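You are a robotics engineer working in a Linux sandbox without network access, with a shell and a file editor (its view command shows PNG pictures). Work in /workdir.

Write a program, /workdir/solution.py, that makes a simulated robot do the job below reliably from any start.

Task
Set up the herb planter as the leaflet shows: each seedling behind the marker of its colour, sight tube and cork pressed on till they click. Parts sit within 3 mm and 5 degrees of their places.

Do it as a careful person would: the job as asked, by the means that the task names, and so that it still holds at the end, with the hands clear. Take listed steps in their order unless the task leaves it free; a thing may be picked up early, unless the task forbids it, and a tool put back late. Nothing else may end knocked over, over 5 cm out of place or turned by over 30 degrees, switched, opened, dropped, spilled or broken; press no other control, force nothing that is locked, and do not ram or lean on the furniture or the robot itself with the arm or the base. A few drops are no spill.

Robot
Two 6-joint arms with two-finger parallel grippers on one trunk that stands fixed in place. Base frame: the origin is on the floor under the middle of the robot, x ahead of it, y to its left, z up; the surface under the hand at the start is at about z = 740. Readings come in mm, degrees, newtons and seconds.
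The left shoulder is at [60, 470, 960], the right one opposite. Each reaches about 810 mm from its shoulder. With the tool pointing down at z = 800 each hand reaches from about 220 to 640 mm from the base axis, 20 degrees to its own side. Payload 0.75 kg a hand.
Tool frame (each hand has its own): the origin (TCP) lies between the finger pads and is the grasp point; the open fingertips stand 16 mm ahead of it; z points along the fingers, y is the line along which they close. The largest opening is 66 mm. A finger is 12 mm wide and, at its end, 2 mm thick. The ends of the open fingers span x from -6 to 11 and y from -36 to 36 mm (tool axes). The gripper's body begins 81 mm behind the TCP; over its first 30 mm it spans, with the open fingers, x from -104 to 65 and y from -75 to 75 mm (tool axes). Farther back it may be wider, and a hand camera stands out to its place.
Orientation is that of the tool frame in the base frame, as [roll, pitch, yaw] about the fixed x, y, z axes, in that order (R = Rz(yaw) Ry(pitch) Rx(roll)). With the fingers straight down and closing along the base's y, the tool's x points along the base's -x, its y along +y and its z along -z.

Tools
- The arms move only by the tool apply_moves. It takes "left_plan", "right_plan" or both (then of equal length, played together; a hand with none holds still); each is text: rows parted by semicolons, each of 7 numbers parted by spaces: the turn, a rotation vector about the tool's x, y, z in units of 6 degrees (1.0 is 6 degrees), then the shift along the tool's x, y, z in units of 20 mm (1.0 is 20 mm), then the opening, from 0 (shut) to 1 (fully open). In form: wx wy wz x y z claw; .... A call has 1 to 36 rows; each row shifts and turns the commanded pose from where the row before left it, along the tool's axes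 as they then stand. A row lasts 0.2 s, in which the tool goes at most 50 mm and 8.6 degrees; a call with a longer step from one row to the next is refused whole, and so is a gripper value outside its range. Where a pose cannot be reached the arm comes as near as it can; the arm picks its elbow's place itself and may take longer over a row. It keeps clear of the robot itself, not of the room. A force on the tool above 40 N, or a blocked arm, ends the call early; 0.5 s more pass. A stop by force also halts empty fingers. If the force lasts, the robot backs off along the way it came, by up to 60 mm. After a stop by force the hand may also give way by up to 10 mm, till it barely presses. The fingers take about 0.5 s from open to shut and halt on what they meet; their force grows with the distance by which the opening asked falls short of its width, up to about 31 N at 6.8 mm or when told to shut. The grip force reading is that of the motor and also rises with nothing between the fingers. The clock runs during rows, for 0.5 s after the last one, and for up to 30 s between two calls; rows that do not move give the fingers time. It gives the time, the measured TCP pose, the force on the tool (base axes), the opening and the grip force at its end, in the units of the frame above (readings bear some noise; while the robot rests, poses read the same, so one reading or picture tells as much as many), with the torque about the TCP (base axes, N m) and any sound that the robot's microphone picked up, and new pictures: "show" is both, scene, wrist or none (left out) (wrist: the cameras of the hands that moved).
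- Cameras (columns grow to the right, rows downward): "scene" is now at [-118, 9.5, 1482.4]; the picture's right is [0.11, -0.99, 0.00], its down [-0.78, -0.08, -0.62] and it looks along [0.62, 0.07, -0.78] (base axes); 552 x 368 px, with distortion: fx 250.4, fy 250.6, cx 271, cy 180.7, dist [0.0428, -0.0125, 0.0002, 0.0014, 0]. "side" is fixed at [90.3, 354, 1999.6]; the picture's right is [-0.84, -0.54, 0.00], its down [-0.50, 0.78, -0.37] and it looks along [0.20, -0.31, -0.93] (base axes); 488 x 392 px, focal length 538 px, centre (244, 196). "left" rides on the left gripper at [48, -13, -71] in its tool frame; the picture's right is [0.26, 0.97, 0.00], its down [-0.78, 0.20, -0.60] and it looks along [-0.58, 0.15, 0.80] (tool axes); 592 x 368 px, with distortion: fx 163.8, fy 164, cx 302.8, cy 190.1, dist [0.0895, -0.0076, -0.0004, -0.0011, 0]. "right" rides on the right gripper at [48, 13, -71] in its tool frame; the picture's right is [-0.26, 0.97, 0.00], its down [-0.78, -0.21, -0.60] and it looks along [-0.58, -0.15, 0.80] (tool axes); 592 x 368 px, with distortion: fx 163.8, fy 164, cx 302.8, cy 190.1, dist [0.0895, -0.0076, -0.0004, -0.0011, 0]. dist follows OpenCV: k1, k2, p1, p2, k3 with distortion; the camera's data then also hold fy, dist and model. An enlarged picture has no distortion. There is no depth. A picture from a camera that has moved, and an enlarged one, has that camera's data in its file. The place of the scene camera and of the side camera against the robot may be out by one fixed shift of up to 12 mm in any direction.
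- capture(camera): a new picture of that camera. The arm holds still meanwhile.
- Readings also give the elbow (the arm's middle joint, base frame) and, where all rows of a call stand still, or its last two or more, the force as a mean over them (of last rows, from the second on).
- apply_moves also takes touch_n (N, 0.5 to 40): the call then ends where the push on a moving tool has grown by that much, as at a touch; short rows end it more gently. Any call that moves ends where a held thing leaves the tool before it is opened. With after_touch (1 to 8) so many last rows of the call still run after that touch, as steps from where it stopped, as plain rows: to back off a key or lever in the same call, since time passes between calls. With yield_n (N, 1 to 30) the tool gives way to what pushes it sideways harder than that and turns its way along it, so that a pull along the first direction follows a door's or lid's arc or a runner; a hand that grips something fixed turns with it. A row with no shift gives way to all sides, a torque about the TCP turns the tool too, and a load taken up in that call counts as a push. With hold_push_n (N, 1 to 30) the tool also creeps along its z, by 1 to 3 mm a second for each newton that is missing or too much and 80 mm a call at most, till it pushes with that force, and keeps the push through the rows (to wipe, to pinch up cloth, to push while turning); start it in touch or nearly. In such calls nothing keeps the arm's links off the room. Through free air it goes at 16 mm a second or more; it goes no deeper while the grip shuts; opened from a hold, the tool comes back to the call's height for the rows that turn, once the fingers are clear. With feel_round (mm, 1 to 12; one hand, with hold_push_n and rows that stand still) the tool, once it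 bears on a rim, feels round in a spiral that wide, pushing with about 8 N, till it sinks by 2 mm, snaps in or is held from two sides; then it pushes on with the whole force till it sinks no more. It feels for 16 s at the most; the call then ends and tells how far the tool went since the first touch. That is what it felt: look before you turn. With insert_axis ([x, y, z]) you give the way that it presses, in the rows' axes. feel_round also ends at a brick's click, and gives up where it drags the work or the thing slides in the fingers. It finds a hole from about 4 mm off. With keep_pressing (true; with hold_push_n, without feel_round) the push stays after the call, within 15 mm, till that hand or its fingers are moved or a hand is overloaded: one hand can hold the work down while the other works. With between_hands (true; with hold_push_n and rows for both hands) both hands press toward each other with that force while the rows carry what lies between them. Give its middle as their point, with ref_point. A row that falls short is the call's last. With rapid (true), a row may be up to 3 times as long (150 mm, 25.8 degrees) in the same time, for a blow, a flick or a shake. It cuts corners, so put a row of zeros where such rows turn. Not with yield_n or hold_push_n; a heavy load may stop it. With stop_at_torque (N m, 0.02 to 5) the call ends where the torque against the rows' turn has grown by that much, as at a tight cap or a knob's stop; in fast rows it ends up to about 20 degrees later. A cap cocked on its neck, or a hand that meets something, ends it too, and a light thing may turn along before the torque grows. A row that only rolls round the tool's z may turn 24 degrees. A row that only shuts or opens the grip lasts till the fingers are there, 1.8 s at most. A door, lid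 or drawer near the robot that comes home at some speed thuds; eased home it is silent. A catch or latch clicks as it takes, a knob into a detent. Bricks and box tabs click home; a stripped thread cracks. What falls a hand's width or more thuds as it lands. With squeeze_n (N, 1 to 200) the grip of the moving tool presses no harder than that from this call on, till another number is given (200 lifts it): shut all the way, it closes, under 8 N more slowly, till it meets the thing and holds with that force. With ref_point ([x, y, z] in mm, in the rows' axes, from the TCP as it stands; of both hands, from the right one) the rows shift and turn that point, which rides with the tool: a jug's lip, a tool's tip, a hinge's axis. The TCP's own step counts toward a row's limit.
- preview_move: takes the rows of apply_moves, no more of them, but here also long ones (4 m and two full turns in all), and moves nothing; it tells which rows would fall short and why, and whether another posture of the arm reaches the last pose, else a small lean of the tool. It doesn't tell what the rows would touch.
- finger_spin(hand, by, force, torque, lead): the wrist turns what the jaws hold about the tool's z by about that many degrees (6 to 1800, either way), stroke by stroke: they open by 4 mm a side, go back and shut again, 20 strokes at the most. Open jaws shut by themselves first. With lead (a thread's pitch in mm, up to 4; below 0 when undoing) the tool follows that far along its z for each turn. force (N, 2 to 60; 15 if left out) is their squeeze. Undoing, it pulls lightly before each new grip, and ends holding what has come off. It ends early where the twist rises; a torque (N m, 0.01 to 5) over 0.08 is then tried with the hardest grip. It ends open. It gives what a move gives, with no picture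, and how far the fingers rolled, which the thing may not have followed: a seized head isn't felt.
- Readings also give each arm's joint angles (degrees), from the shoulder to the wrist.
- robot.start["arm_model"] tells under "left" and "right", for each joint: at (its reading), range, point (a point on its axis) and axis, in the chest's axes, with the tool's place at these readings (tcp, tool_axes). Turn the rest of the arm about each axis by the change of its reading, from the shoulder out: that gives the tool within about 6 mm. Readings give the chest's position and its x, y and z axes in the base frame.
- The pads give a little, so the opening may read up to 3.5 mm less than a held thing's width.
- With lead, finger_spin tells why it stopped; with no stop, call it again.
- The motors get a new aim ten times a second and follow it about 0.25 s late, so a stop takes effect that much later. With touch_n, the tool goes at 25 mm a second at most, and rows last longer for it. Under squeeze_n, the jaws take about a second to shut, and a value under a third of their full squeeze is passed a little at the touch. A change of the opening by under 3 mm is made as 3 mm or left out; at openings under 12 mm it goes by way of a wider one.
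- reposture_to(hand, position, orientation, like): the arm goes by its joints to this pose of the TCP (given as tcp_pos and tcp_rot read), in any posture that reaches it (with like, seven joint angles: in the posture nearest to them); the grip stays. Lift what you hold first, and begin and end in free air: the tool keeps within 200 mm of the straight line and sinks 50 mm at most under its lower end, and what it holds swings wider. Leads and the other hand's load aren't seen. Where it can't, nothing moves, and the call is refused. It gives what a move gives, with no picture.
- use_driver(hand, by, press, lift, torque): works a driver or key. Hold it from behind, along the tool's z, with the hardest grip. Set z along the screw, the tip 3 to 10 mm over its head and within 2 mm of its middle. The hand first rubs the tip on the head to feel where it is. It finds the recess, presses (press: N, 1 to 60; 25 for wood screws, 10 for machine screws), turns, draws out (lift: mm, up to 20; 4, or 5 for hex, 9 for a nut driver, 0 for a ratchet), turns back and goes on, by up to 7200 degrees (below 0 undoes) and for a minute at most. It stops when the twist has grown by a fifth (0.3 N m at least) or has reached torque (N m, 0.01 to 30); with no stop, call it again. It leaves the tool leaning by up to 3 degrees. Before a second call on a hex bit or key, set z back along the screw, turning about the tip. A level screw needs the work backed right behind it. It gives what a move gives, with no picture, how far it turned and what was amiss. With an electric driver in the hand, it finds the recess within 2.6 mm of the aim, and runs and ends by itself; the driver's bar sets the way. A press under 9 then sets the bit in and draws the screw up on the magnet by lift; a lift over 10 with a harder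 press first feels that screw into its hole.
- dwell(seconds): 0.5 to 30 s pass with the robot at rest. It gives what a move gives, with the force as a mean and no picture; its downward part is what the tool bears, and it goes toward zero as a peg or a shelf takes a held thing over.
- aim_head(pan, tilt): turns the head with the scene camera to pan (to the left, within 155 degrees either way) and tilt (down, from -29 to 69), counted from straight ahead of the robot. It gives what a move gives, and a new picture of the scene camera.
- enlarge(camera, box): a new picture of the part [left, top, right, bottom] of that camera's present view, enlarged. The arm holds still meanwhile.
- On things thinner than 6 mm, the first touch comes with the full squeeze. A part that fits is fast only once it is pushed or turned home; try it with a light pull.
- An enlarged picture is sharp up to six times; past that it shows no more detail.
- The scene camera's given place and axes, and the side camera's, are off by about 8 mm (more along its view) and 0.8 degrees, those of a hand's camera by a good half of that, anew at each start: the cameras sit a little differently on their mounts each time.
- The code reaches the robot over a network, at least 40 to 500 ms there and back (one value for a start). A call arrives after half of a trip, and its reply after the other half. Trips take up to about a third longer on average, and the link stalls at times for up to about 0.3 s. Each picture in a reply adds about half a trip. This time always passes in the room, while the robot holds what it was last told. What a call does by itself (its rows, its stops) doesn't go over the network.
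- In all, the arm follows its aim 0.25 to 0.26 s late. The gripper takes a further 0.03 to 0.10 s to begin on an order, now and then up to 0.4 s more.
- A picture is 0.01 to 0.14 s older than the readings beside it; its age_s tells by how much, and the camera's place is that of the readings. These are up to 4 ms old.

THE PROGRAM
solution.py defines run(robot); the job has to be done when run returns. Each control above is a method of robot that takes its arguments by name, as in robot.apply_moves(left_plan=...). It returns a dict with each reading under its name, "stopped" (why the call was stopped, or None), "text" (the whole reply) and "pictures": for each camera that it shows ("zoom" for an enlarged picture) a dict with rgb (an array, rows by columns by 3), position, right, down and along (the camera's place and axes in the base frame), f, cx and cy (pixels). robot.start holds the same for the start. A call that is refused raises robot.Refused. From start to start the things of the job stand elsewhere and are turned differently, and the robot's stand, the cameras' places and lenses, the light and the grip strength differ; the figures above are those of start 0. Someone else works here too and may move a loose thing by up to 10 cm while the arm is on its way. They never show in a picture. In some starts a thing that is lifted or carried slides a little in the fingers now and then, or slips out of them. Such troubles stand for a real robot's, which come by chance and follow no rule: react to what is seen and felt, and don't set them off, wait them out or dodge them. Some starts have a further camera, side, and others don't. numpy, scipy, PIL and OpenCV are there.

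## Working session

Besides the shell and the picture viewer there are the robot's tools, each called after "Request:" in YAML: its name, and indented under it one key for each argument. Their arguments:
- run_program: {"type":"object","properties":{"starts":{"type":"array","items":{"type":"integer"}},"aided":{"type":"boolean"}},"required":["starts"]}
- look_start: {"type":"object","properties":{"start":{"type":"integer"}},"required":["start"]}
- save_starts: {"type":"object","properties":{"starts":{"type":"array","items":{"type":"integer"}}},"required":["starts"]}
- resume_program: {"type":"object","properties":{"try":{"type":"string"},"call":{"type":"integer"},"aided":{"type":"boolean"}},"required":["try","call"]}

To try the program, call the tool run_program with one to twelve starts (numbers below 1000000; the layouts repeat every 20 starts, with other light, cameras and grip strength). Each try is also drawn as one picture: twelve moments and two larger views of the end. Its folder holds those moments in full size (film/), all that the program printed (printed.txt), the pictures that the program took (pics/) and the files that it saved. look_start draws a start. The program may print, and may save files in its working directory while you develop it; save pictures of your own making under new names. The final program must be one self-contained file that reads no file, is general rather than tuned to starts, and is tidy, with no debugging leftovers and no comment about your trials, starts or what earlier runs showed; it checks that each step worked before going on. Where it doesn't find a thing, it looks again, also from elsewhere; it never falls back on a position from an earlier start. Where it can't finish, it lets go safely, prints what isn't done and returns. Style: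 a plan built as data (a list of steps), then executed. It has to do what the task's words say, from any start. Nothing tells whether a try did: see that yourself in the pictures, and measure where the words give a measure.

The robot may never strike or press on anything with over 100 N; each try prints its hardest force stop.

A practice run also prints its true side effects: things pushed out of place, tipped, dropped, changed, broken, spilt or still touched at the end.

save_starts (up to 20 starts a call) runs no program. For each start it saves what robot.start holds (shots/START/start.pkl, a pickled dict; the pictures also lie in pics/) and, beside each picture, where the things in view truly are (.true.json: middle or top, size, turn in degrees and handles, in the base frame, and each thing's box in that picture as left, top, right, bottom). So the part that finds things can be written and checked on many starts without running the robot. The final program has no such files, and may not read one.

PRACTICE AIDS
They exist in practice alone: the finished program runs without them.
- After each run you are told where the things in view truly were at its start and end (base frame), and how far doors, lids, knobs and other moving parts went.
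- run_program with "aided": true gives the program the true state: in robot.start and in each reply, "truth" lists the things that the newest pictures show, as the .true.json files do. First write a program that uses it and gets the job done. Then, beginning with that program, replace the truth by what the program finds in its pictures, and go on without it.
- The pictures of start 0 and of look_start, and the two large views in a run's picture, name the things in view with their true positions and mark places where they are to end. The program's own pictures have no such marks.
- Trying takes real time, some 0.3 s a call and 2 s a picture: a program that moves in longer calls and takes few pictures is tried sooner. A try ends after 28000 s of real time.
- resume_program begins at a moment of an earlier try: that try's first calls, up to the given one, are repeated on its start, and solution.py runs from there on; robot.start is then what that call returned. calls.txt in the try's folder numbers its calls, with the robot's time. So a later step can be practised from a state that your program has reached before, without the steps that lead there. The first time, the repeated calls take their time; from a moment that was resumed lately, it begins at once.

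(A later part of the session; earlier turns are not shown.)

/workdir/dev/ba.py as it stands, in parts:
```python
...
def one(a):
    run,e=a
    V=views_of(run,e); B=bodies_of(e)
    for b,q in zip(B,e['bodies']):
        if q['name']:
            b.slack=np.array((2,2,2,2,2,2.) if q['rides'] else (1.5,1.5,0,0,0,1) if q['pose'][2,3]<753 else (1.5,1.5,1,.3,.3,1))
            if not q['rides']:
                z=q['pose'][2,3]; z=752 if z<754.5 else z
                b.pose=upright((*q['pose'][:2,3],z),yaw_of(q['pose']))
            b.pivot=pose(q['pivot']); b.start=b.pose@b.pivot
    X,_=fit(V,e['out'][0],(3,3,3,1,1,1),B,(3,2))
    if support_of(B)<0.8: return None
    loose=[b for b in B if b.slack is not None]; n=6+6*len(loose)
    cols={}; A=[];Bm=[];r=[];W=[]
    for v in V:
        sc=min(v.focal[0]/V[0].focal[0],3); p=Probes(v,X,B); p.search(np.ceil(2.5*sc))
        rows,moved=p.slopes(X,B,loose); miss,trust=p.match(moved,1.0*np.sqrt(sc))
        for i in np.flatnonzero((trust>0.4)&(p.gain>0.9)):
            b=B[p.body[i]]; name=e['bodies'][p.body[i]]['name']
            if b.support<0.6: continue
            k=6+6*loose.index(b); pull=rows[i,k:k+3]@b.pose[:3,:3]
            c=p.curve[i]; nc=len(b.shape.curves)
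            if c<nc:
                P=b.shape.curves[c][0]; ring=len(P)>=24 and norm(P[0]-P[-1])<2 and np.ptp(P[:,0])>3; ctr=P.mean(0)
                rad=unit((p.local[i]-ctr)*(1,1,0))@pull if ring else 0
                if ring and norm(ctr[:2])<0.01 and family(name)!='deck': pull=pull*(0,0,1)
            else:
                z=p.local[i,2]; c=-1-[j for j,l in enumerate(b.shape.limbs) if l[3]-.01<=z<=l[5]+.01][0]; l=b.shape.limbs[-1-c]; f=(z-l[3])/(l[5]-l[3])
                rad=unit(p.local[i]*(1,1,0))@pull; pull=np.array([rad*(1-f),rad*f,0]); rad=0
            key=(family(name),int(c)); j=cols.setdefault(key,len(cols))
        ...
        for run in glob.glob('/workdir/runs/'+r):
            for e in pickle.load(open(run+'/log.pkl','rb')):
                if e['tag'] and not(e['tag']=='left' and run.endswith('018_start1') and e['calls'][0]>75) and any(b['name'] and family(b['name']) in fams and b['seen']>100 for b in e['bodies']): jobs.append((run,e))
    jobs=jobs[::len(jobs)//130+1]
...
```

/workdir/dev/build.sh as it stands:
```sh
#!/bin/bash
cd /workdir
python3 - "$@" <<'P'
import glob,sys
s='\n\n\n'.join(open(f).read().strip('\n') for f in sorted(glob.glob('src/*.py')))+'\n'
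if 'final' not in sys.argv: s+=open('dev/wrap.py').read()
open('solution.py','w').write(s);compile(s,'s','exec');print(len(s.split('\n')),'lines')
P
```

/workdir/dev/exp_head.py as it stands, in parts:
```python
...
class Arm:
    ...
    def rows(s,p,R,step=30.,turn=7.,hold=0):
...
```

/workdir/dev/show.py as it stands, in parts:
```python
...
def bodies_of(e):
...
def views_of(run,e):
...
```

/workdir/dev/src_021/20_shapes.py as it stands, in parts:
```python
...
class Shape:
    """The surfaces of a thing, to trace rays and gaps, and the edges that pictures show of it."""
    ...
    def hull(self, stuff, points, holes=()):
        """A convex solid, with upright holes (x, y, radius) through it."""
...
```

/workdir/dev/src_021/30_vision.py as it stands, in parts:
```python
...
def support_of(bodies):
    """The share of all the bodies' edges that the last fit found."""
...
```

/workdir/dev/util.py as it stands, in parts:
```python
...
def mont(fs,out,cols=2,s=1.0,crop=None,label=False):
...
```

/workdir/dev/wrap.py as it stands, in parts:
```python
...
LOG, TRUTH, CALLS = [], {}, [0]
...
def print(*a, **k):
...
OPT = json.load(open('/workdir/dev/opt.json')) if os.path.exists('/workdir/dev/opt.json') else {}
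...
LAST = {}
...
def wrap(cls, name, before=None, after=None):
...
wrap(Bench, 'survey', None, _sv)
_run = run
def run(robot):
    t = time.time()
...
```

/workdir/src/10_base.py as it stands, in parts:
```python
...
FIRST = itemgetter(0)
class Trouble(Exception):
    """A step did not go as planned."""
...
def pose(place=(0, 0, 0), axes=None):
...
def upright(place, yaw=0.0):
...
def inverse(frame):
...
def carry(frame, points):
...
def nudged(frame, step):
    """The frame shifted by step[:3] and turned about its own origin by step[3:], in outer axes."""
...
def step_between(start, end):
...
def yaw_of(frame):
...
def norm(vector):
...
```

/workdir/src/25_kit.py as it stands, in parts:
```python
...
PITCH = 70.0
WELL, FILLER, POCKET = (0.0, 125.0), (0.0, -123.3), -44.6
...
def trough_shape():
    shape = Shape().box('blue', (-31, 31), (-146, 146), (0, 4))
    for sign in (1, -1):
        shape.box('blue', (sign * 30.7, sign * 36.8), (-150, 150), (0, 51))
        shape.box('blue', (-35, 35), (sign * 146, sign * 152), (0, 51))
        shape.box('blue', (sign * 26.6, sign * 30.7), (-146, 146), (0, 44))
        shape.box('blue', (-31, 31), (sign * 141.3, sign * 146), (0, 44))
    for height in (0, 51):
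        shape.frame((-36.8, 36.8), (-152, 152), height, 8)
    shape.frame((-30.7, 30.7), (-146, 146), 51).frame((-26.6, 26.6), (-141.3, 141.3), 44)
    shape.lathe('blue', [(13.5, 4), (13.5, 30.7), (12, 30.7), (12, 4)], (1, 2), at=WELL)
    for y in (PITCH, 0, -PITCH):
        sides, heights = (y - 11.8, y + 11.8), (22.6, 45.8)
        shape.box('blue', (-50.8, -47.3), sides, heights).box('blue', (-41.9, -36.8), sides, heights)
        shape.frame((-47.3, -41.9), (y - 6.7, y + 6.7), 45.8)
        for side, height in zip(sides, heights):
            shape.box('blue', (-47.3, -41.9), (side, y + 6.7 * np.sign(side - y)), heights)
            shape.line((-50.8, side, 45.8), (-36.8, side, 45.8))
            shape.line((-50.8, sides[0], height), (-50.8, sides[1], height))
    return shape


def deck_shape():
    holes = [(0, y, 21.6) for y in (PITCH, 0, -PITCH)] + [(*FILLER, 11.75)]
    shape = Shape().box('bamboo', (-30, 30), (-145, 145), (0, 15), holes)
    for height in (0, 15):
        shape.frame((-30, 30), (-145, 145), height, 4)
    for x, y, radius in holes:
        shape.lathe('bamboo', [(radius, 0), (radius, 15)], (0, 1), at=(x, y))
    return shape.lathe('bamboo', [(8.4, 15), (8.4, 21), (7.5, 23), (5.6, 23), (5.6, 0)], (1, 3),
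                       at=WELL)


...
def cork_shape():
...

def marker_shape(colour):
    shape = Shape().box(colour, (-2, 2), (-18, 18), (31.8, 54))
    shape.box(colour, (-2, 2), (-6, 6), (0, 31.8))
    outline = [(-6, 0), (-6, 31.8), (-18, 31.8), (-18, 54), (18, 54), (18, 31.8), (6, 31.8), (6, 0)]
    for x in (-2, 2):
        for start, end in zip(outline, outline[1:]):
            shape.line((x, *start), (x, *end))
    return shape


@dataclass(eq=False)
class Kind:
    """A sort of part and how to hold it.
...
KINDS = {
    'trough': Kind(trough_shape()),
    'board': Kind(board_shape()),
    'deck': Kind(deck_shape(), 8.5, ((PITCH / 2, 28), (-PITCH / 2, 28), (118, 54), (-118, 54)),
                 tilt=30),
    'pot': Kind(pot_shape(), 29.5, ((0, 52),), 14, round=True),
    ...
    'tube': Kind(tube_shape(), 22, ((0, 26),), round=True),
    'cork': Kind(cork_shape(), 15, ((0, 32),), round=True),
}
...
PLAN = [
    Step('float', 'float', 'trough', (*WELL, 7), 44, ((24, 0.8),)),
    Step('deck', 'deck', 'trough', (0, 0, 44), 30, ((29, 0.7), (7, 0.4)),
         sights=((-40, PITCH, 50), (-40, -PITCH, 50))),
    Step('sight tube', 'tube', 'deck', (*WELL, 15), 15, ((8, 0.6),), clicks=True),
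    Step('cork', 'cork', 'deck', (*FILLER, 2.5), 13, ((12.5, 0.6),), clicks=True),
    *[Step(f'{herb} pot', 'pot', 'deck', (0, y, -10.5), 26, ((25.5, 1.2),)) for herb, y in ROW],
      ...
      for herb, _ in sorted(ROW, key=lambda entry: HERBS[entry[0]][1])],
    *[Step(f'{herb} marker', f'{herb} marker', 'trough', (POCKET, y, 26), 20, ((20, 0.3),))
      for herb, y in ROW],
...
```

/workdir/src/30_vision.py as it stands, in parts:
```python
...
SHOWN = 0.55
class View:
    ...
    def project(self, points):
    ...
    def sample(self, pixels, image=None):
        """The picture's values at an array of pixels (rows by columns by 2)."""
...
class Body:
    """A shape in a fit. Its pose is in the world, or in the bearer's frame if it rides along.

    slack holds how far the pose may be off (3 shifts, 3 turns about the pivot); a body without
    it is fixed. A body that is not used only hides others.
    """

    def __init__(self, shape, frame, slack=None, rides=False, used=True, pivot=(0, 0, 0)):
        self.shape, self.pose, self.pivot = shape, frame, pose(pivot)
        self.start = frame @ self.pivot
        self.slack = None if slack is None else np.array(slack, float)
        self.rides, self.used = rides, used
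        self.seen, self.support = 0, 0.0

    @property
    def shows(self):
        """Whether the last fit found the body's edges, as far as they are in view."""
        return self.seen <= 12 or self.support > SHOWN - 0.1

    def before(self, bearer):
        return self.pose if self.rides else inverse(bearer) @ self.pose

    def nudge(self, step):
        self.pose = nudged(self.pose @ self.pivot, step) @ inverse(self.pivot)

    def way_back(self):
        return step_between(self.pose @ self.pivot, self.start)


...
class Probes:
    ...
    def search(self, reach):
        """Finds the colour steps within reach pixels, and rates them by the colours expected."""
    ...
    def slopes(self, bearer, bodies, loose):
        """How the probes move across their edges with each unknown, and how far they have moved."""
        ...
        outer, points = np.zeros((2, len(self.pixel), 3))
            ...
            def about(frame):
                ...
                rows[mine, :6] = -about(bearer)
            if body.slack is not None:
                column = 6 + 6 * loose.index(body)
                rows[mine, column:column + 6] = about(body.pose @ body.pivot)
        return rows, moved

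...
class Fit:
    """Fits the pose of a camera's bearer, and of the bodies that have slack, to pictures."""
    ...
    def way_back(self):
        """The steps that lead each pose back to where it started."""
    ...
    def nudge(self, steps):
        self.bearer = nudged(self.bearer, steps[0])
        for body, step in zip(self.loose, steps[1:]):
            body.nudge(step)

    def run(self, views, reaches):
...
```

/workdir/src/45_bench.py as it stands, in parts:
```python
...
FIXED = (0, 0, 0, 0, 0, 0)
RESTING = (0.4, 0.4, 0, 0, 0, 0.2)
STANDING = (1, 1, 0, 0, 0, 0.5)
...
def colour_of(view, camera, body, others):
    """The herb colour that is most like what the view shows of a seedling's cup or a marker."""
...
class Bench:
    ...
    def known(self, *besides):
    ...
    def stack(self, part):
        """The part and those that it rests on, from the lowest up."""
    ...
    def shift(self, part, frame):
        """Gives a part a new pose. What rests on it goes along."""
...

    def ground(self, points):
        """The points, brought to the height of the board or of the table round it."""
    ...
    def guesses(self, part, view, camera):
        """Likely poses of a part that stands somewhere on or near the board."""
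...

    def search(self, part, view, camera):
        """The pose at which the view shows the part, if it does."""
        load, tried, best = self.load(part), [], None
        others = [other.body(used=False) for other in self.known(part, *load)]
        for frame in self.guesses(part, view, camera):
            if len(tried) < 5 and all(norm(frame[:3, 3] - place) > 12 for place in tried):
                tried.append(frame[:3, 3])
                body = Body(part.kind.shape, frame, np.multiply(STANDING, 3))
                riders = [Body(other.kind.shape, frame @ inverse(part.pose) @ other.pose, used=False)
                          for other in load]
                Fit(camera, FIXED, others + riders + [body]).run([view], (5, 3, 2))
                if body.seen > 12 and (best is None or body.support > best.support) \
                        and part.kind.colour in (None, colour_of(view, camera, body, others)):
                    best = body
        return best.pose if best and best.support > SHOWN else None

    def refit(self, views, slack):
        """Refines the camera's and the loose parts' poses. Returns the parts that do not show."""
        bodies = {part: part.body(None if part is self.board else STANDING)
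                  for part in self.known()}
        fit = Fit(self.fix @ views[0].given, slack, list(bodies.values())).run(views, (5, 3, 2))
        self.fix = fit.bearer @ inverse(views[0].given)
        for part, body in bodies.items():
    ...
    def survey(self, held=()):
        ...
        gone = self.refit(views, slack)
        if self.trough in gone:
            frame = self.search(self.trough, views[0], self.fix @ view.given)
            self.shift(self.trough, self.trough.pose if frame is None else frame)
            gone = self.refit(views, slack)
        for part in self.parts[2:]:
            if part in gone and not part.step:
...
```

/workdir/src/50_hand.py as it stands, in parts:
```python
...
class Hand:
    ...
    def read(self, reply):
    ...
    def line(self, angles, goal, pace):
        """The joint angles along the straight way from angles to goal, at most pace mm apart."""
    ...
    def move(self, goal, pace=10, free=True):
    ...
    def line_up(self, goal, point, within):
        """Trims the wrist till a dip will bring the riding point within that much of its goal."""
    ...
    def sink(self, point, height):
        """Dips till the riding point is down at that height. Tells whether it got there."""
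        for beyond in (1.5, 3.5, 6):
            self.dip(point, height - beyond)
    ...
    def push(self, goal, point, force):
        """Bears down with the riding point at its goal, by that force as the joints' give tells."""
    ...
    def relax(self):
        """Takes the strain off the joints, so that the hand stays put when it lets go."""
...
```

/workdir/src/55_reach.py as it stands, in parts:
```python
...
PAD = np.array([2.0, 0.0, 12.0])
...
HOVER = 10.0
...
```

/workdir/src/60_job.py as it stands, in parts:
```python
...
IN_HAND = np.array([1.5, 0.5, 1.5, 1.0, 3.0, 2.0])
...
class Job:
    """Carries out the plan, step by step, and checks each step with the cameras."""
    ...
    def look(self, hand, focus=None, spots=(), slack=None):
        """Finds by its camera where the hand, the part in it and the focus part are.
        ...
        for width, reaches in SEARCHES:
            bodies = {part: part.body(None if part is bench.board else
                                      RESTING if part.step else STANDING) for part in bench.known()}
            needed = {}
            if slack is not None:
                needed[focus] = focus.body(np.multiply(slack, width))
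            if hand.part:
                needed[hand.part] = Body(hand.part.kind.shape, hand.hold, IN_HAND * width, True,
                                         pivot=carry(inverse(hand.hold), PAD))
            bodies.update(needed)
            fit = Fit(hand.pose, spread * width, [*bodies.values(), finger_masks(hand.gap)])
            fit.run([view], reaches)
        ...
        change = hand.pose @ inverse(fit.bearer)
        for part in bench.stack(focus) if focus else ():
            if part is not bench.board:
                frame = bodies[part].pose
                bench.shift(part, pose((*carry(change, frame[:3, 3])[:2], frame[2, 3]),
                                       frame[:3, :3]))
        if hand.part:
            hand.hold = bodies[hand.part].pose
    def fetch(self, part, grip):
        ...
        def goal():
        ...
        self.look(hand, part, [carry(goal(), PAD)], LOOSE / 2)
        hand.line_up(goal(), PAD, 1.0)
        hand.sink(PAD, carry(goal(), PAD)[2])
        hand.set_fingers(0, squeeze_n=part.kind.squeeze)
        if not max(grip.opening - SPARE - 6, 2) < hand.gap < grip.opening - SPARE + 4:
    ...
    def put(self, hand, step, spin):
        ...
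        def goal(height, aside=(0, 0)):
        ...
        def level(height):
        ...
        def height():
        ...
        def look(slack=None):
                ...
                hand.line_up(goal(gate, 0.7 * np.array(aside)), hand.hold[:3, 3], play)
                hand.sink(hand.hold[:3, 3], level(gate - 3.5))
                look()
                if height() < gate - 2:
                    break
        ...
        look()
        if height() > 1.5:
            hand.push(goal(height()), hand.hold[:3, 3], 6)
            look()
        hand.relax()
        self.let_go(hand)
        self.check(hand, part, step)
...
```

View /workdir/dev/o.png

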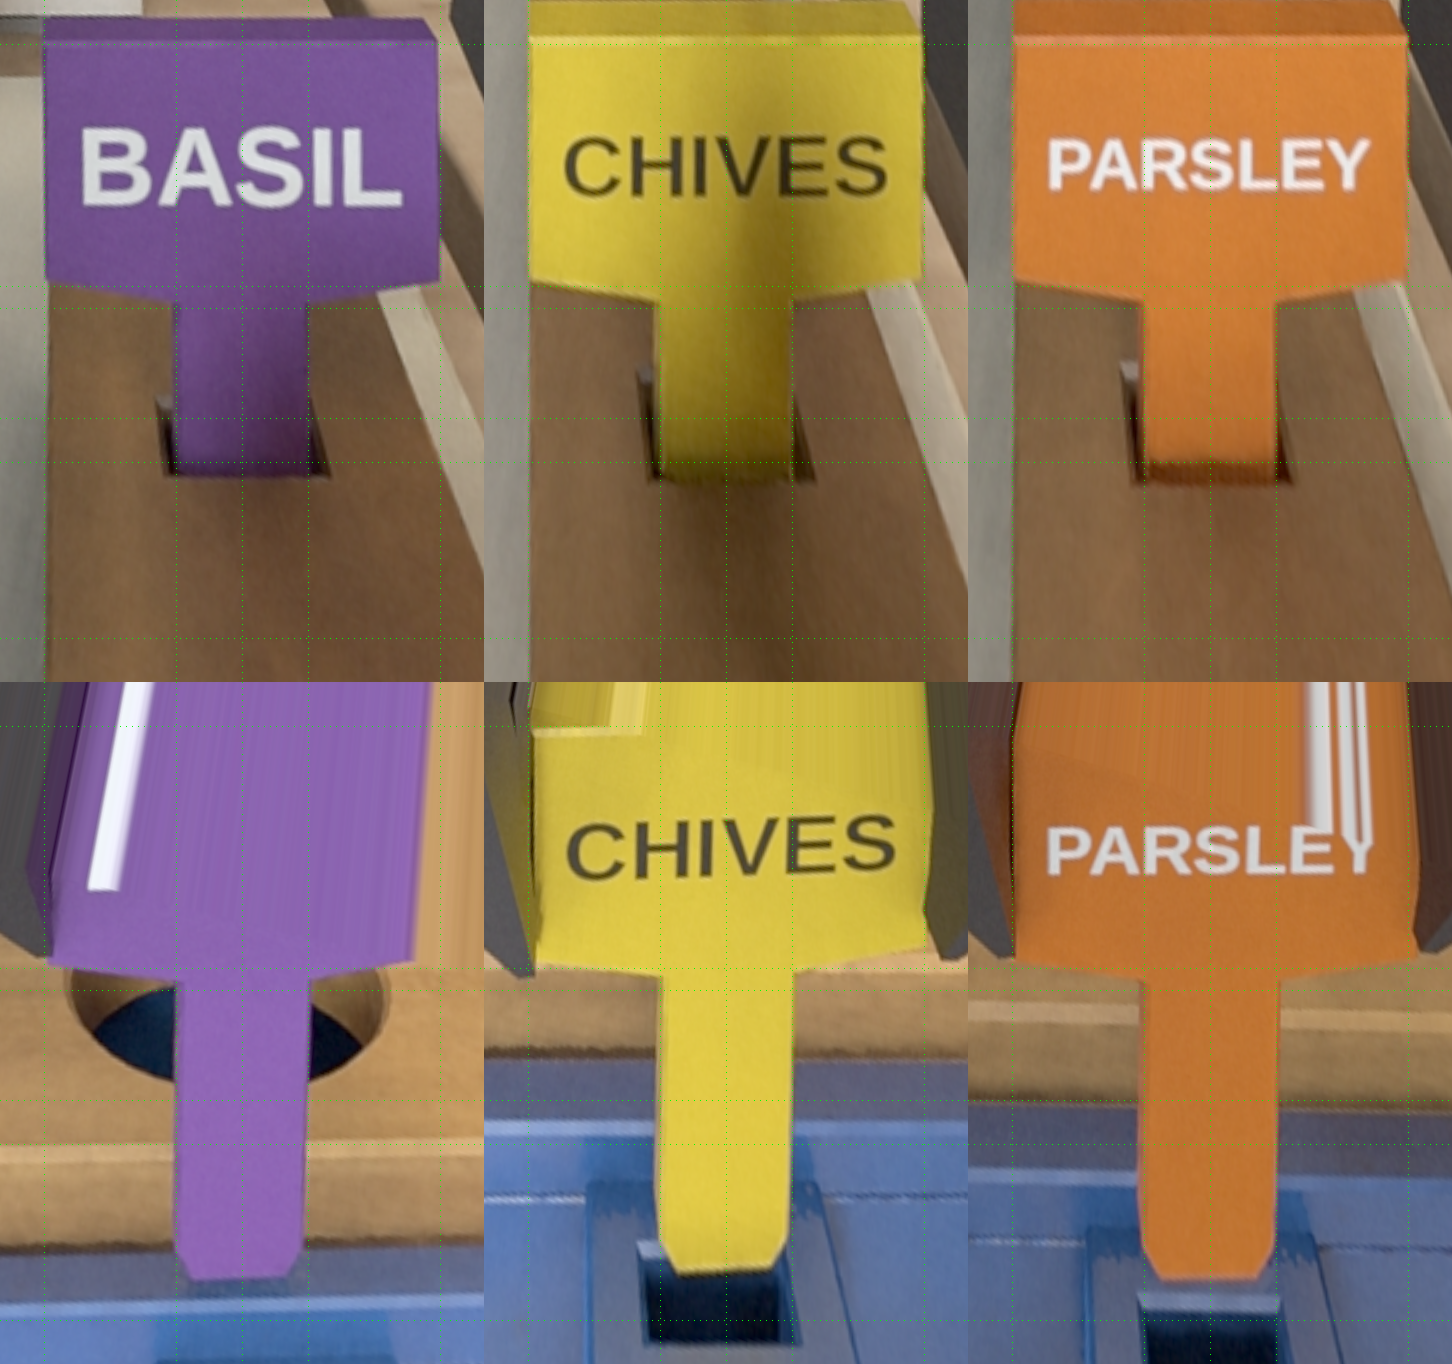

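```bash
cd /workdir; python3 - <<'P'
s=open('src/25_kit.py').read()
i=s.index("def marker_shape"); j=s.index("@dataclass")
s=s[:i]+'''def marker_shape(colour):
    half, shape = [(4.5, 0), (6, 3), (6, 30), (18, 32), (18, 54)], Shape()
    for piece in (half[:3], half[2:]):
        shape.hull(colour, [(x, sign * y, z) for x in (-2, 2) for sign in (1, -1) for y, z in piece])
    outline = half + [(-y, z) for y, z in half[::-1]] + half[:1]
    for x, (start, end) in product((-2, 2), zip(outline, outline[1:])):
        shape.line((x, *start), (x, *end))
    return shape


'''+s[j:]
s=s.replace("(POCKET, y, 26), 20, ((20, 0.3),))","(POCKET, y, 28), 18, ((18, 0.3),))")
open('src/25_kit.py','w').write(s)
P
cd dev; cat > t32.py <<'P'
from show import *
def load(run,call):
    run='/workdir/runs/'+run; L=pickle.load(open(run+'/log.pkl','rb'))
    e=[e for e in L if call in e['calls']][-1]; return e,views_of(run,e)
def rectify(v,F,x=-2):
    s=11; ys,zs=np.meshgrid(np.arange(22,-22,-1/s),np.arange(58,-4,-1/s))
    im=v.sample(v.project(carry(F,np.stack([0*ys+x,ys,zs],-1))))
    im=(255*(im/255)**0.7).astype(np.uint8).copy()
    for y in (-18,-6,0,6,18): im[::6,int((22-y)*s)]=(0,255,0)
    for z in (0,3,30,32,54): im[int((58-z)*s),::6]=(0,255,0)
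    return im
if __name__=='__main__':
  ims=[]
  for run,g,later in (('022_start3',302,350),('022_start3',558,565),('022_start3',597,601),('022_start1',268,287)):
    e,V=load(run,g); B=bodies_of(e); i=[k for k,b in enumerate(e['bodies']) if b['rides'] and b['name']][0]
    X=e['out'][0]; P=X@e['bodies'][i]['start']@inverse(pose(e['bodies'][i]['pivot']))
    b=Body(B[i].shape,upright((*P[:2,3],752),yaw_of(P)),(2,2,0,.3,.3,2)); B[i]=b
    f=Fit(X,(1,1,1,.3,.3,.3),B).run(V,(4,2,2)); hold=inverse(f.bearer)@b.pose
    print(run,g,b.support,step_between(e['bodies'][i]['pose'],hold))
    ims.append(rectify(V[1],hold))
    e2,V2=load(run,later); ims.append(rectify(V2[1],hold))
    B=bodies_of(e2); i=[k for k,b in enumerate(e2['bodies']) if b['rides'] and b['name']][0]
    b=B[i]=Body(B[i].shape,hold,(1.5,.5,1.5,1,3,2),True,pivot=carry(inverse(hold),PAD))
    f=Fit(e2['out'][0],(1,1,1,.3,.3,.3),B).run(V2,(4,2,2)); print('   refit',b.support,-b.way_back(),'foot',b.pose[:3,3]-hold[:3,3])
  mont(ims[0::2]+ims[1::2],'o.png',4,0.8)
P
python3 t32.py
```

```text
022_start3 302 0.9781754666689827 [-2.43 -0.06  1.04 -0.51 -3.24 -0.31]
   refit 0.9132249408044533 [ 0.04  0.24 -0.06  0.86  0.02  0.51] foot [ 0.05 -0.15 -0.07]
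022_start3 558 1.0 [-1.22  0.03 -2.07  0.3  -3.42  0.03]
   refit 0.985651144191643 [-0.59 -0.1   1.02  0.06  0.85  0.52] foot [-0.   -0.07  0.92]
022_start3 597 1.0 [-1.53  0.27 -1.56 -0.58 -3.44 -0.55]
   refit 0.9633369014679536 [-0.36  0.03  0.62  0.12  0.42  0.33] foot [-0.07 -0.01  0.56]
022_start1 268 0.9415198199485298 [ -6.63  -1.33   5.5    0.87 -13.22  -1.99]
   refit 0.9134213364416159 [ 0.2   0.03 -0.34 -0.78 -0.02 -0.71] foot [ 0.18  0.21 -0.32]
```

View /workdir/dev/o.png

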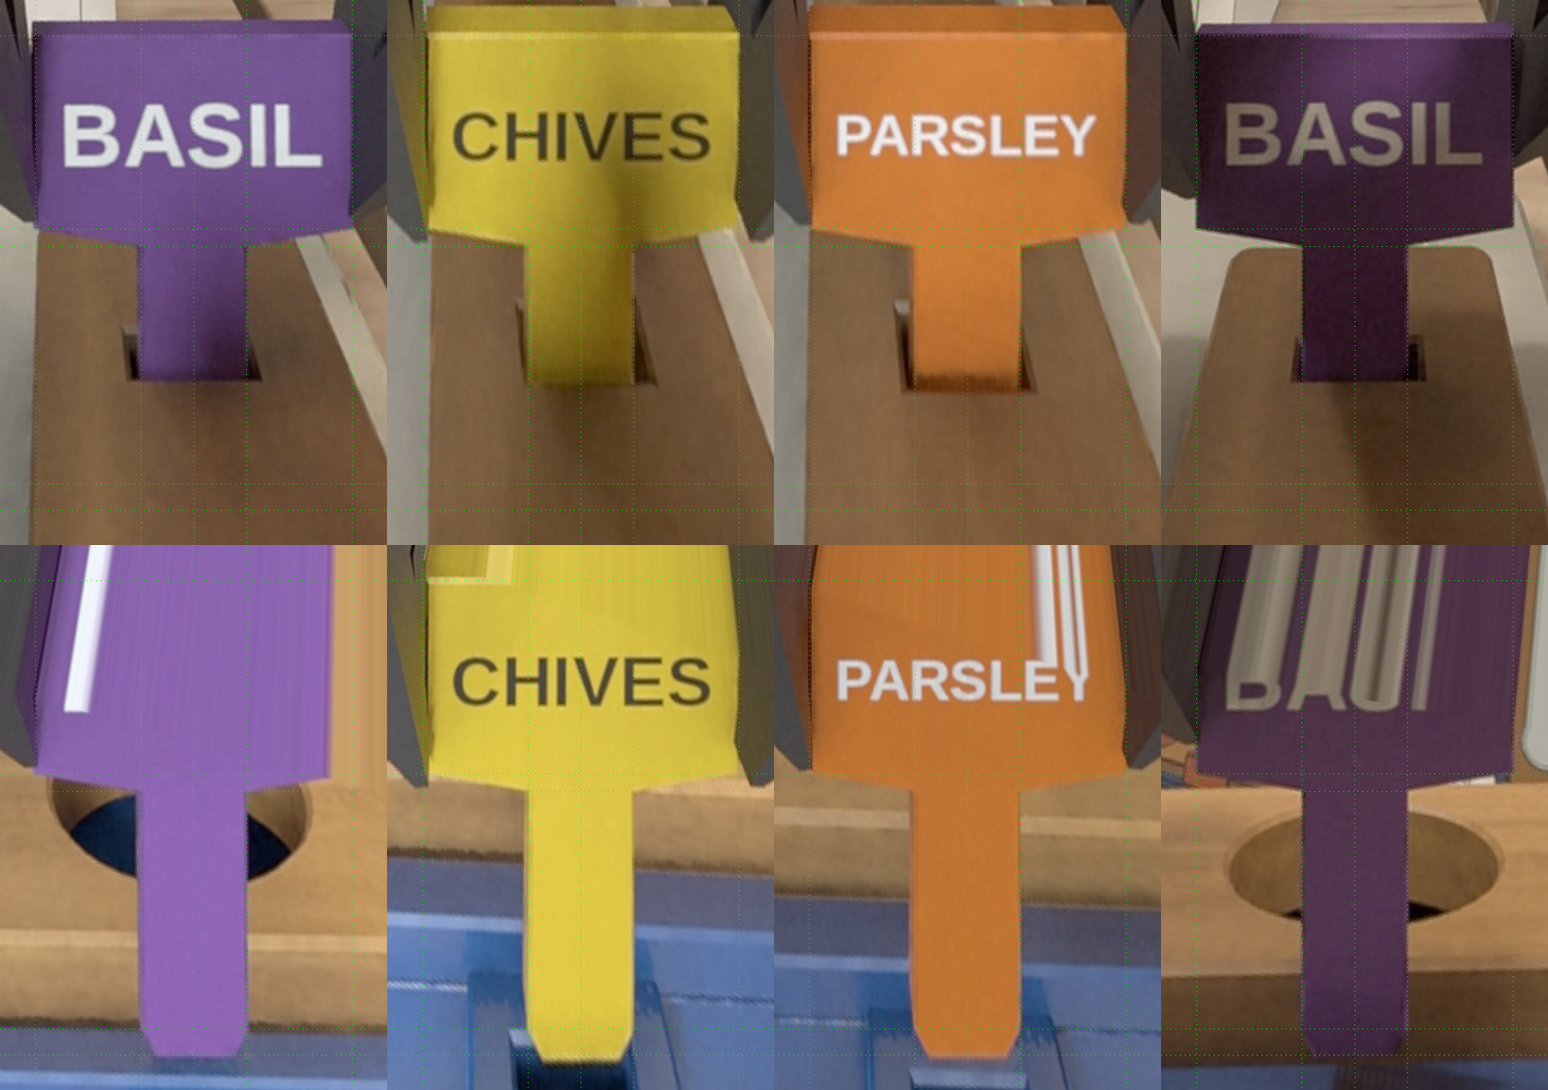

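```bash
cd /workdir; python3 - <<'P'
s=open('src/25_kit.py').read()
i=s.index("    for y in (PITCH, 0, -PITCH):\n        sides"); j=s.index("def deck_shape")
s=s[:i]+'''    for y in (PITCH, 0, -PITCH):
        rims = [((-50.8, -36.8), 11.8, 22.6), ((-50.8, -36.8), 11.8, 46), ((-48.1, -41.1), 7.5, 46),
                ((-47.3, -41.9), 6.7, 45.2), ((-47.3, -41.9), 6.7, 22.6)]
        corners = np.array([[(xs[end], y + sign * half, z) for xs, half, z in rims]
                            for end, sign in ((0, -1), (0, 1), (1, 1), (1, -1), (0, -1))])
        for side, (start, end) in enumerate(zip(corners, corners[1:])):
            shape.hull('blue', [*start, *end])
            for rim in (0, 1, 2, 3) if side == 0 else (2, 3) if side == 2 else (1, 2, 3):
                shape.line(start[rim], end[rim])
    return shape


'''+s[j:]
s=s.replace("Kind(cork_shape(), 15,","Kind(cork_shape(), 16.5,")
s=s.replace("(*WELL, 15), 15, ((8, 0.6),)","(*WELL, 16.5), 14, ((6.5, 0.6),)").replace("(*FILLER, 2.5), 13, ((12.5, 0.6),)","(*FILLER, 4), 11, ((11, 0.6),)")
s=s.replace("((18, 0.3),)","((18, 0.4),)")
open('src/25_kit.py','w').write(s)

s=open('src/30_vision.py').read()
s=s.replace('''    it is fixed. A body that is not used only hides others.
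    """

    def __init__(self, shape, frame, slack=None, rides=False, used=True, pivot=(0, 0, 0)):
''','''    it is fixed. A body moves along with each of its bases. One that is not used only hides others.
    """

    def __init__(self, shape, frame, slack=None, rides=False, used=True, pivot=(0, 0, 0)):
''')
s=s.replace("        self.rides, self.used = rides, used\n","        self.rides, self.used, self.bases = rides, used, []\n")
s=s.replace('''    def nudge(self, step):
        self.pose = nudged(self.pose @ self.pivot, step) @ inverse(self.pivot)

''','')
s=s.replace('''            if body.slack is not None:
                column = 6 + 6 * loose.index(body)
                rows[mine, column:column + 6] = about(body.pose @ body.pivot)
''','''            for number, mover in enumerate(loose, 1):
                if mover is body or mover in body.bases:
                    rows[mine, 6 * number:6 * number + 6] = about(mover.pose @ mover.pivot)
''')
s=s.replace('''        for body, step in zip(self.loose, steps[1:]):
            body.nudge(step)
''','''        for mover, step in zip(self.loose, steps[1:]):
            change = nudged(mover.pose @ mover.pivot, step) @ inverse(mover.pose @ mover.pivot)
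            mover.pose = change @ mover.pose
            for body in self.bodies:
                if mover in body.bases:
                    body.pose, body.start = change @ body.pose, change @ body.start
''')
open('src/30_vision.py','w').write(s)

s=open('src/45_bench.py').read()
s=s.replace('''    def ground(self, points):''','''    def bodies(self, slacks=None):
        """A body for each known part, linked as the parts are stacked. slacks override the usual."""
        usual = {part: RESTING if part.step else STANDING for part in self.known(self.board)}
        bodies = {part: part.body({**usual, **(slacks or {})}.get(part)) for part in self.known()}
        for part, body in bodies.items():
            body.bases = [bodies[base] for base in self.stack(part)[:-1]]
        return bodies

    def ground(self, points):''')
s=s.replace('''        bodies = {part: part.body(None if part is self.board else STANDING)
                  for part in self.known()}
        fit = Fit(self.fix @ views[0].given, slack, list(bodies.values())).run(views, (5, 3, 2))
''','''        bodies = self.bodies()
        fit = Fit(self.fix @ views[0].given, slack, list(bodies.values())).run(views, (5, 3, 2))
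''')
i=s.index("    def search(self, part"); j=s.index("    def refit")
s=s[:i]+'''    def search(self, part, view, camera):
        """The pose at which the view shows the part, with what rests on it, if it does."""
        load, tried, best = self.load(part), [], (SHOWN, None)
        others = [other.body(used=False) for other in self.known(part, *load)]
        for frame in self.guesses(part, view, camera):
            if len(tried) < 5 and all(norm(frame[:3, 3] - place) > 12 for place in tried):
                tried.append(frame[:3, 3])
                body = Body(part.kind.shape, frame, np.multiply(STANDING, 3))
                riders = [Body(other.kind.shape, frame @ inverse(part.pose) @ other.pose)
                          for other in load]
                for rider in riders:
                    rider.bases = [body]
                fit = Fit(camera, FIXED, others + riders + [body]).run([view], (5, 3, 2))
                if body.seen > 12 \\
                        and part.kind.colour in (None, colour_of(view, camera, body, others)):
                    best = max(best, (fit.support, body.pose), key=FIRST)
        return best[1]

'''+s[j:]
s=s.replace('''        if self.trough in gone:
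            frame = self.search(self.trough, views[0], self.fix @ view.given)
            self.shift(self.trough, self.trough.pose if frame is None else frame)
            gone = self.refit(views, slack)
''','''        if any(self.trough in self.stack(part) for part in gone):
            frame = self.search(self.trough, views[0], self.fix @ view.given)
            self.shift(self.trough, self.trough.pose if frame is None else frame)
            gone = self.refit(views, slack)
''')
open('src/45_bench.py','w').write(s)

s=open('src/50_hand.py').read()
s=s.replace("for beyond in (1.5, 3.5, 6):","for beyond in (1, 3, 5):")
open('src/50_hand.py','w').write(s)

s=open('src/60_job.py').read()
s=s.replace('''            bodies = {part: part.body(None if part is bench.board else
                                      RESTING if part.step else STANDING) for part in bench.known()}
            needed = {}
            if slack is not None:
                needed[focus] = focus.body(np.multiply(slack, width))
            if hand.part:
                needed[hand.part] = Body(hand.part.kind.shape, hand.hold, IN_HAND * width, True,
                                         pivot=carry(inverse(hand.hold), PAD))
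            bodies.update(needed)
''','''            bodies = bench.bodies({} if slack is None else {focus: np.multiply(slack, width)})
            needed = {} if slack is None else {focus: bodies[focus]}
            if hand.part:
                bodies[hand.part] = needed[hand.part] = Body(
                    hand.part.kind.shape, hand.hold, IN_HAND * width, True,
                    pivot=carry(inverse(hand.hold), PAD))
''')
s=s.replace('''        for part in bench.stack(focus) if focus else ():
            if part is not bench.board:
                frame = bodies[part].pose
                bench.shift(part, pose((*carry(change, frame[:3, 3])[:2], frame[2, 3]),
                                       frame[:3, :3]))
''','''        for part in bench.known(bench.board) if focus else ():
            if bench.stack(part)[0] is bench.stack(focus)[0] and bodies[part].shows:
                frame = bodies[part].pose
                bench.shift(part, pose((*carry(change, frame[:3, 3])[:2], frame[2, 3]),
                                       frame[:3, :3]))
''')
s=s.replace('''        hand.line_up(goal(), PAD, 1.0)
        hand.sink(PAD, carry(goal(), PAD)[2])
''','''        for _ in range(4):
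            hand.line_up(goal(), PAD, 1.0)
            hand.sink(PAD, carry(goal(), PAD)[2])
            if norm(carry(hand.pose, PAD) - carry(goal(), PAD)) < 2.5:
                break
''')
s=s.replace('''level(gate - 3.5))
                look()
                if height() < gate - 2:''','''level(gate - 4.3))
                look()
                if height() < gate - 2.8:''')
s=s.replace('''        if height() > 1.5:
            hand.push(goal(height()), hand.hold[:3, 3], 6)
            look()
        hand.relax()
''','''        if height() > 1.5 + 1.5 * step.clicks:
            hand.push(goal(height()), hand.hold[:3, 3], 5)
            look()
        if height() > 5:
            hand.move(goal(step.clear + HOVER), 5)
            raise Trouble(f'the {part.name} sticks on the way to its seat')
        hand.relax()
''')
open('src/60_job.py','w').write(s)

s=open('dev/wrap.py').read()
s=s.replace('''_run = run
''','''import io
class _P(pickle.Pickler):
    def persistent_id(s, o):
        if isinstance(o, Spy): return ('robot', 0)
        if isinstance(o, Kind): return ('kind', [n for n, k in KINDS.items() if k is o][0])
        if isinstance(o, Step) and o in PLAN: return ('step', PLAN.index(o))
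        if isinstance(o, type) and globals().get(o.__name__) is o and o.__module__ == Job.__module__: return ('cls', o.__name__)
class _U(pickle.Unpickler):
    def persistent_load(s, p): return {'robot': lambda: LAST['robot'], 'kind': lambda: KINDS[p[1]], 'step': lambda: PLAN[p[1]], 'cls': lambda: globals()[p[1]]}[p[0]]()
STATES = {}
def _dump(s, *a):
    f = io.BytesIO(); _P(f).dump(s.__dict__); STATES[CALLS[0]] = f.getvalue()
    pickle.dump(STATES, open('states.pkl', 'wb'))
wrap(Job, 'advance', _dump)
_jinit = Job.__init__
def _ji(s, robot):
    LAST['robot'] = robot
    if OPT.get('resume'):
        r, c = OPT['resume']; CALLS[0] = c
        s.__dict__.update(_U(io.BytesIO(pickle.load(open('/workdir/runs/%s/states.pkl' % r, 'rb'))[c])).load())
    else: _jinit(s, robot)
Job.__init__ = _ji
_run = run
''')
open('dev/wrap.py','w').write(s)
P
cd dev; python3 - <<'P'
import re
s=open('ba.py').read()
s=s.replace("X,_=fit(V,e['out'][0],(3,3,3,1,1,1),B,(3,2))\n    if support_of(B)<0.8: return None","f=Fit(e['out'][0],(3,3,3,1,1,1),B).run(V,(3,2)); X=f.bearer\n    if f.support<0.75: return None").replace("c=p.curve[i]","c=p.edge[i]%1000")
s=s.replace("if e['tag'] and not(","if e['tag'] and not e['tag'].startswith('cal') and not(").replace("            b.pivot=pose(q['pivot'])","            if q['rides'] and 'marker' in q['name']: b.used=False\n            b.pivot=pose(q['pivot'])")
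s=s.replace("for e in pickle.load(open(run+'/log.pkl','rb')):","for e in pickle.load(open(run+'/log.pkl','rb')):\n                if e['calls'][0]>560: continue")
open('ba.py','w').write(s)
P
time python3 ba.py trough '022*' '018_start0' '018_start8'
```

```text
97 97
trough x -36.8-0.02 z 0.0+0.27
trough y -152.0-0.41 z 0.0+0.46
trough y 152.0+0.11 z 0.0+0.48
trough x -36.8-0.08 z 51.0-0.06
trough x 36.8+0.03 z 51.0-0.19
trough y -152.0-0.25 z 51.0-0.33
trough y 152.0+0.13 z 51.0-0.22
trough x -30.7-0.17 z 51.0-0.16
trough x 30.7+0.03 z 51.0-0.06
trough y -146.0-0.34 z 51.0-0.45
trough y 146.0+0.16 z 51.0-0.03
trough x -26.6-0.02 z 44.0+0.69
trough x 26.6-0.48 z 44.0+0.36
trough y -141.3-0.02 z 44.0-0.07
trough y 141.3-0.10 z 44.0+0.03
trough x 0.0-0.09 y 125.0+0.02 z 30.7-0.01 r 13.5-0.06
trough x -0.0-0.08 y 125.0+0.19 z 30.7+0.16 r 12.0+0.05
trough x -50.8-0.01 y 70.0 z 22.6-0.41
trough x -50.8-0.09 y 70.0 z 46.0-0.12
trough x -48.1+0.45 y 70.0 z 46.0-0.28
trough x -47.3-0.06 y 70.0 z 45.2+0.22
trough x -43.8 y 81.8+0.10 z 46.0-0.09
trough x -44.6 y 77.5-0.26 z 46.0+0.11
trough x -44.6 y 76.7+0.10 z 45.2+0.29
trough x -41.1-0.35 y 70.0 z 46.0+0.06
trough x -41.9-0.03 y 70.0 z 45.2-0.01
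trough x -43.8 y 58.2+0.16 z 46.0-0.20
trough x -44.6 y 62.5+0.50 z 46.0+0.02
trough x -44.6 y 63.3+0.13 z 45.2+0.32
trough x -50.8-0.02 z 22.6-0.41
trough x -50.8-0.11 z 46.0-0.01
trough x -48.1+0.57 z 46.0-0.34
trough x -47.3-0.00 z 45.2+0.19
trough x -43.8 y 11.8+0.00 z 46.0-0.14
trough x -44.6 y 7.5-0.41 z 46.0-0.16
trough x -44.6 y 6.7+0.01 z 45.2+0.32
trough x -41.1-0.24 z 46.0-0.05
trough x -41.9-0.00 z 45.2-0.04
trough x -43.8 y -11.8+0.15 z 46.0-0.15
trough x -44.6 y -7.5+0.53 z 46.0-0.00
trough x -44.6 y -6.7+0.18 z 45.2+0.32
trough x -50.8+0.02 y -70.0 z 22.6-0.42
trough x -50.8-0.08 y -70.0 z 46.0+0.00
trough x -48.1+0.58 y -70.0 z 46.0-0.27
trough x -47.3-0.02 y -70.0 z 45.2+0.29
trough x -43.8 y -58.2-0.03 z 46.0-0.48
trough x -44.6 y -62.5-0.59 z 46.0-0.15
trough x -44.6 y -63.3-0.11 z 45.2+0.33
trough x -41.1-0.32 y -70.0 z 46.0+0.09
trough x -41.9-0.00 y -70.0 z 45.2+0.04
trough x -43.8 y -81.8-0.06 z 46.0-0.17
trough x -44.6 y -77.5+0.38 z 46.0-0.22
trough x -44.6 y -76.7+0.09 z 45.2+0.11
real	1m32.820s
user	2m56.958s
sys	0m1.604s
```

```bash
cd /workdir; python3 - <<'P'
s=open('src/25_kit.py').read()
s=s.replace('''        rims = [((-50.8, -36.8), 11.8, 22.6), ((-50.8, -36.8), 11.8, 46), ((-48.1, -41.1), 7.5, 46),
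                ((-47.3, -41.9), 6.7, 45.2), ((-47.3, -41.9), 6.7, 22.6)]''','''        rims = [((-50.8, -36.8), 11.8, 22.2), ((-50.8, -36.8), 11.8, 46), ((-47.7, -41.4), 7.1, 46),
                ((-47.3, -41.9), 6.7, 45.4), ((-47.3, -41.9), 6.7, 22.2)]''')
open('src/25_kit.py','w').write(s)
P
echo '{}' > dev/opt.json; dev/build.sh
(while true; do free -m | awk 'NR==2{print $3}'; sleep 60; done > /tmp/mem.txt 2>&1 &) ; sleep 1
```

```text
1873 lines
```

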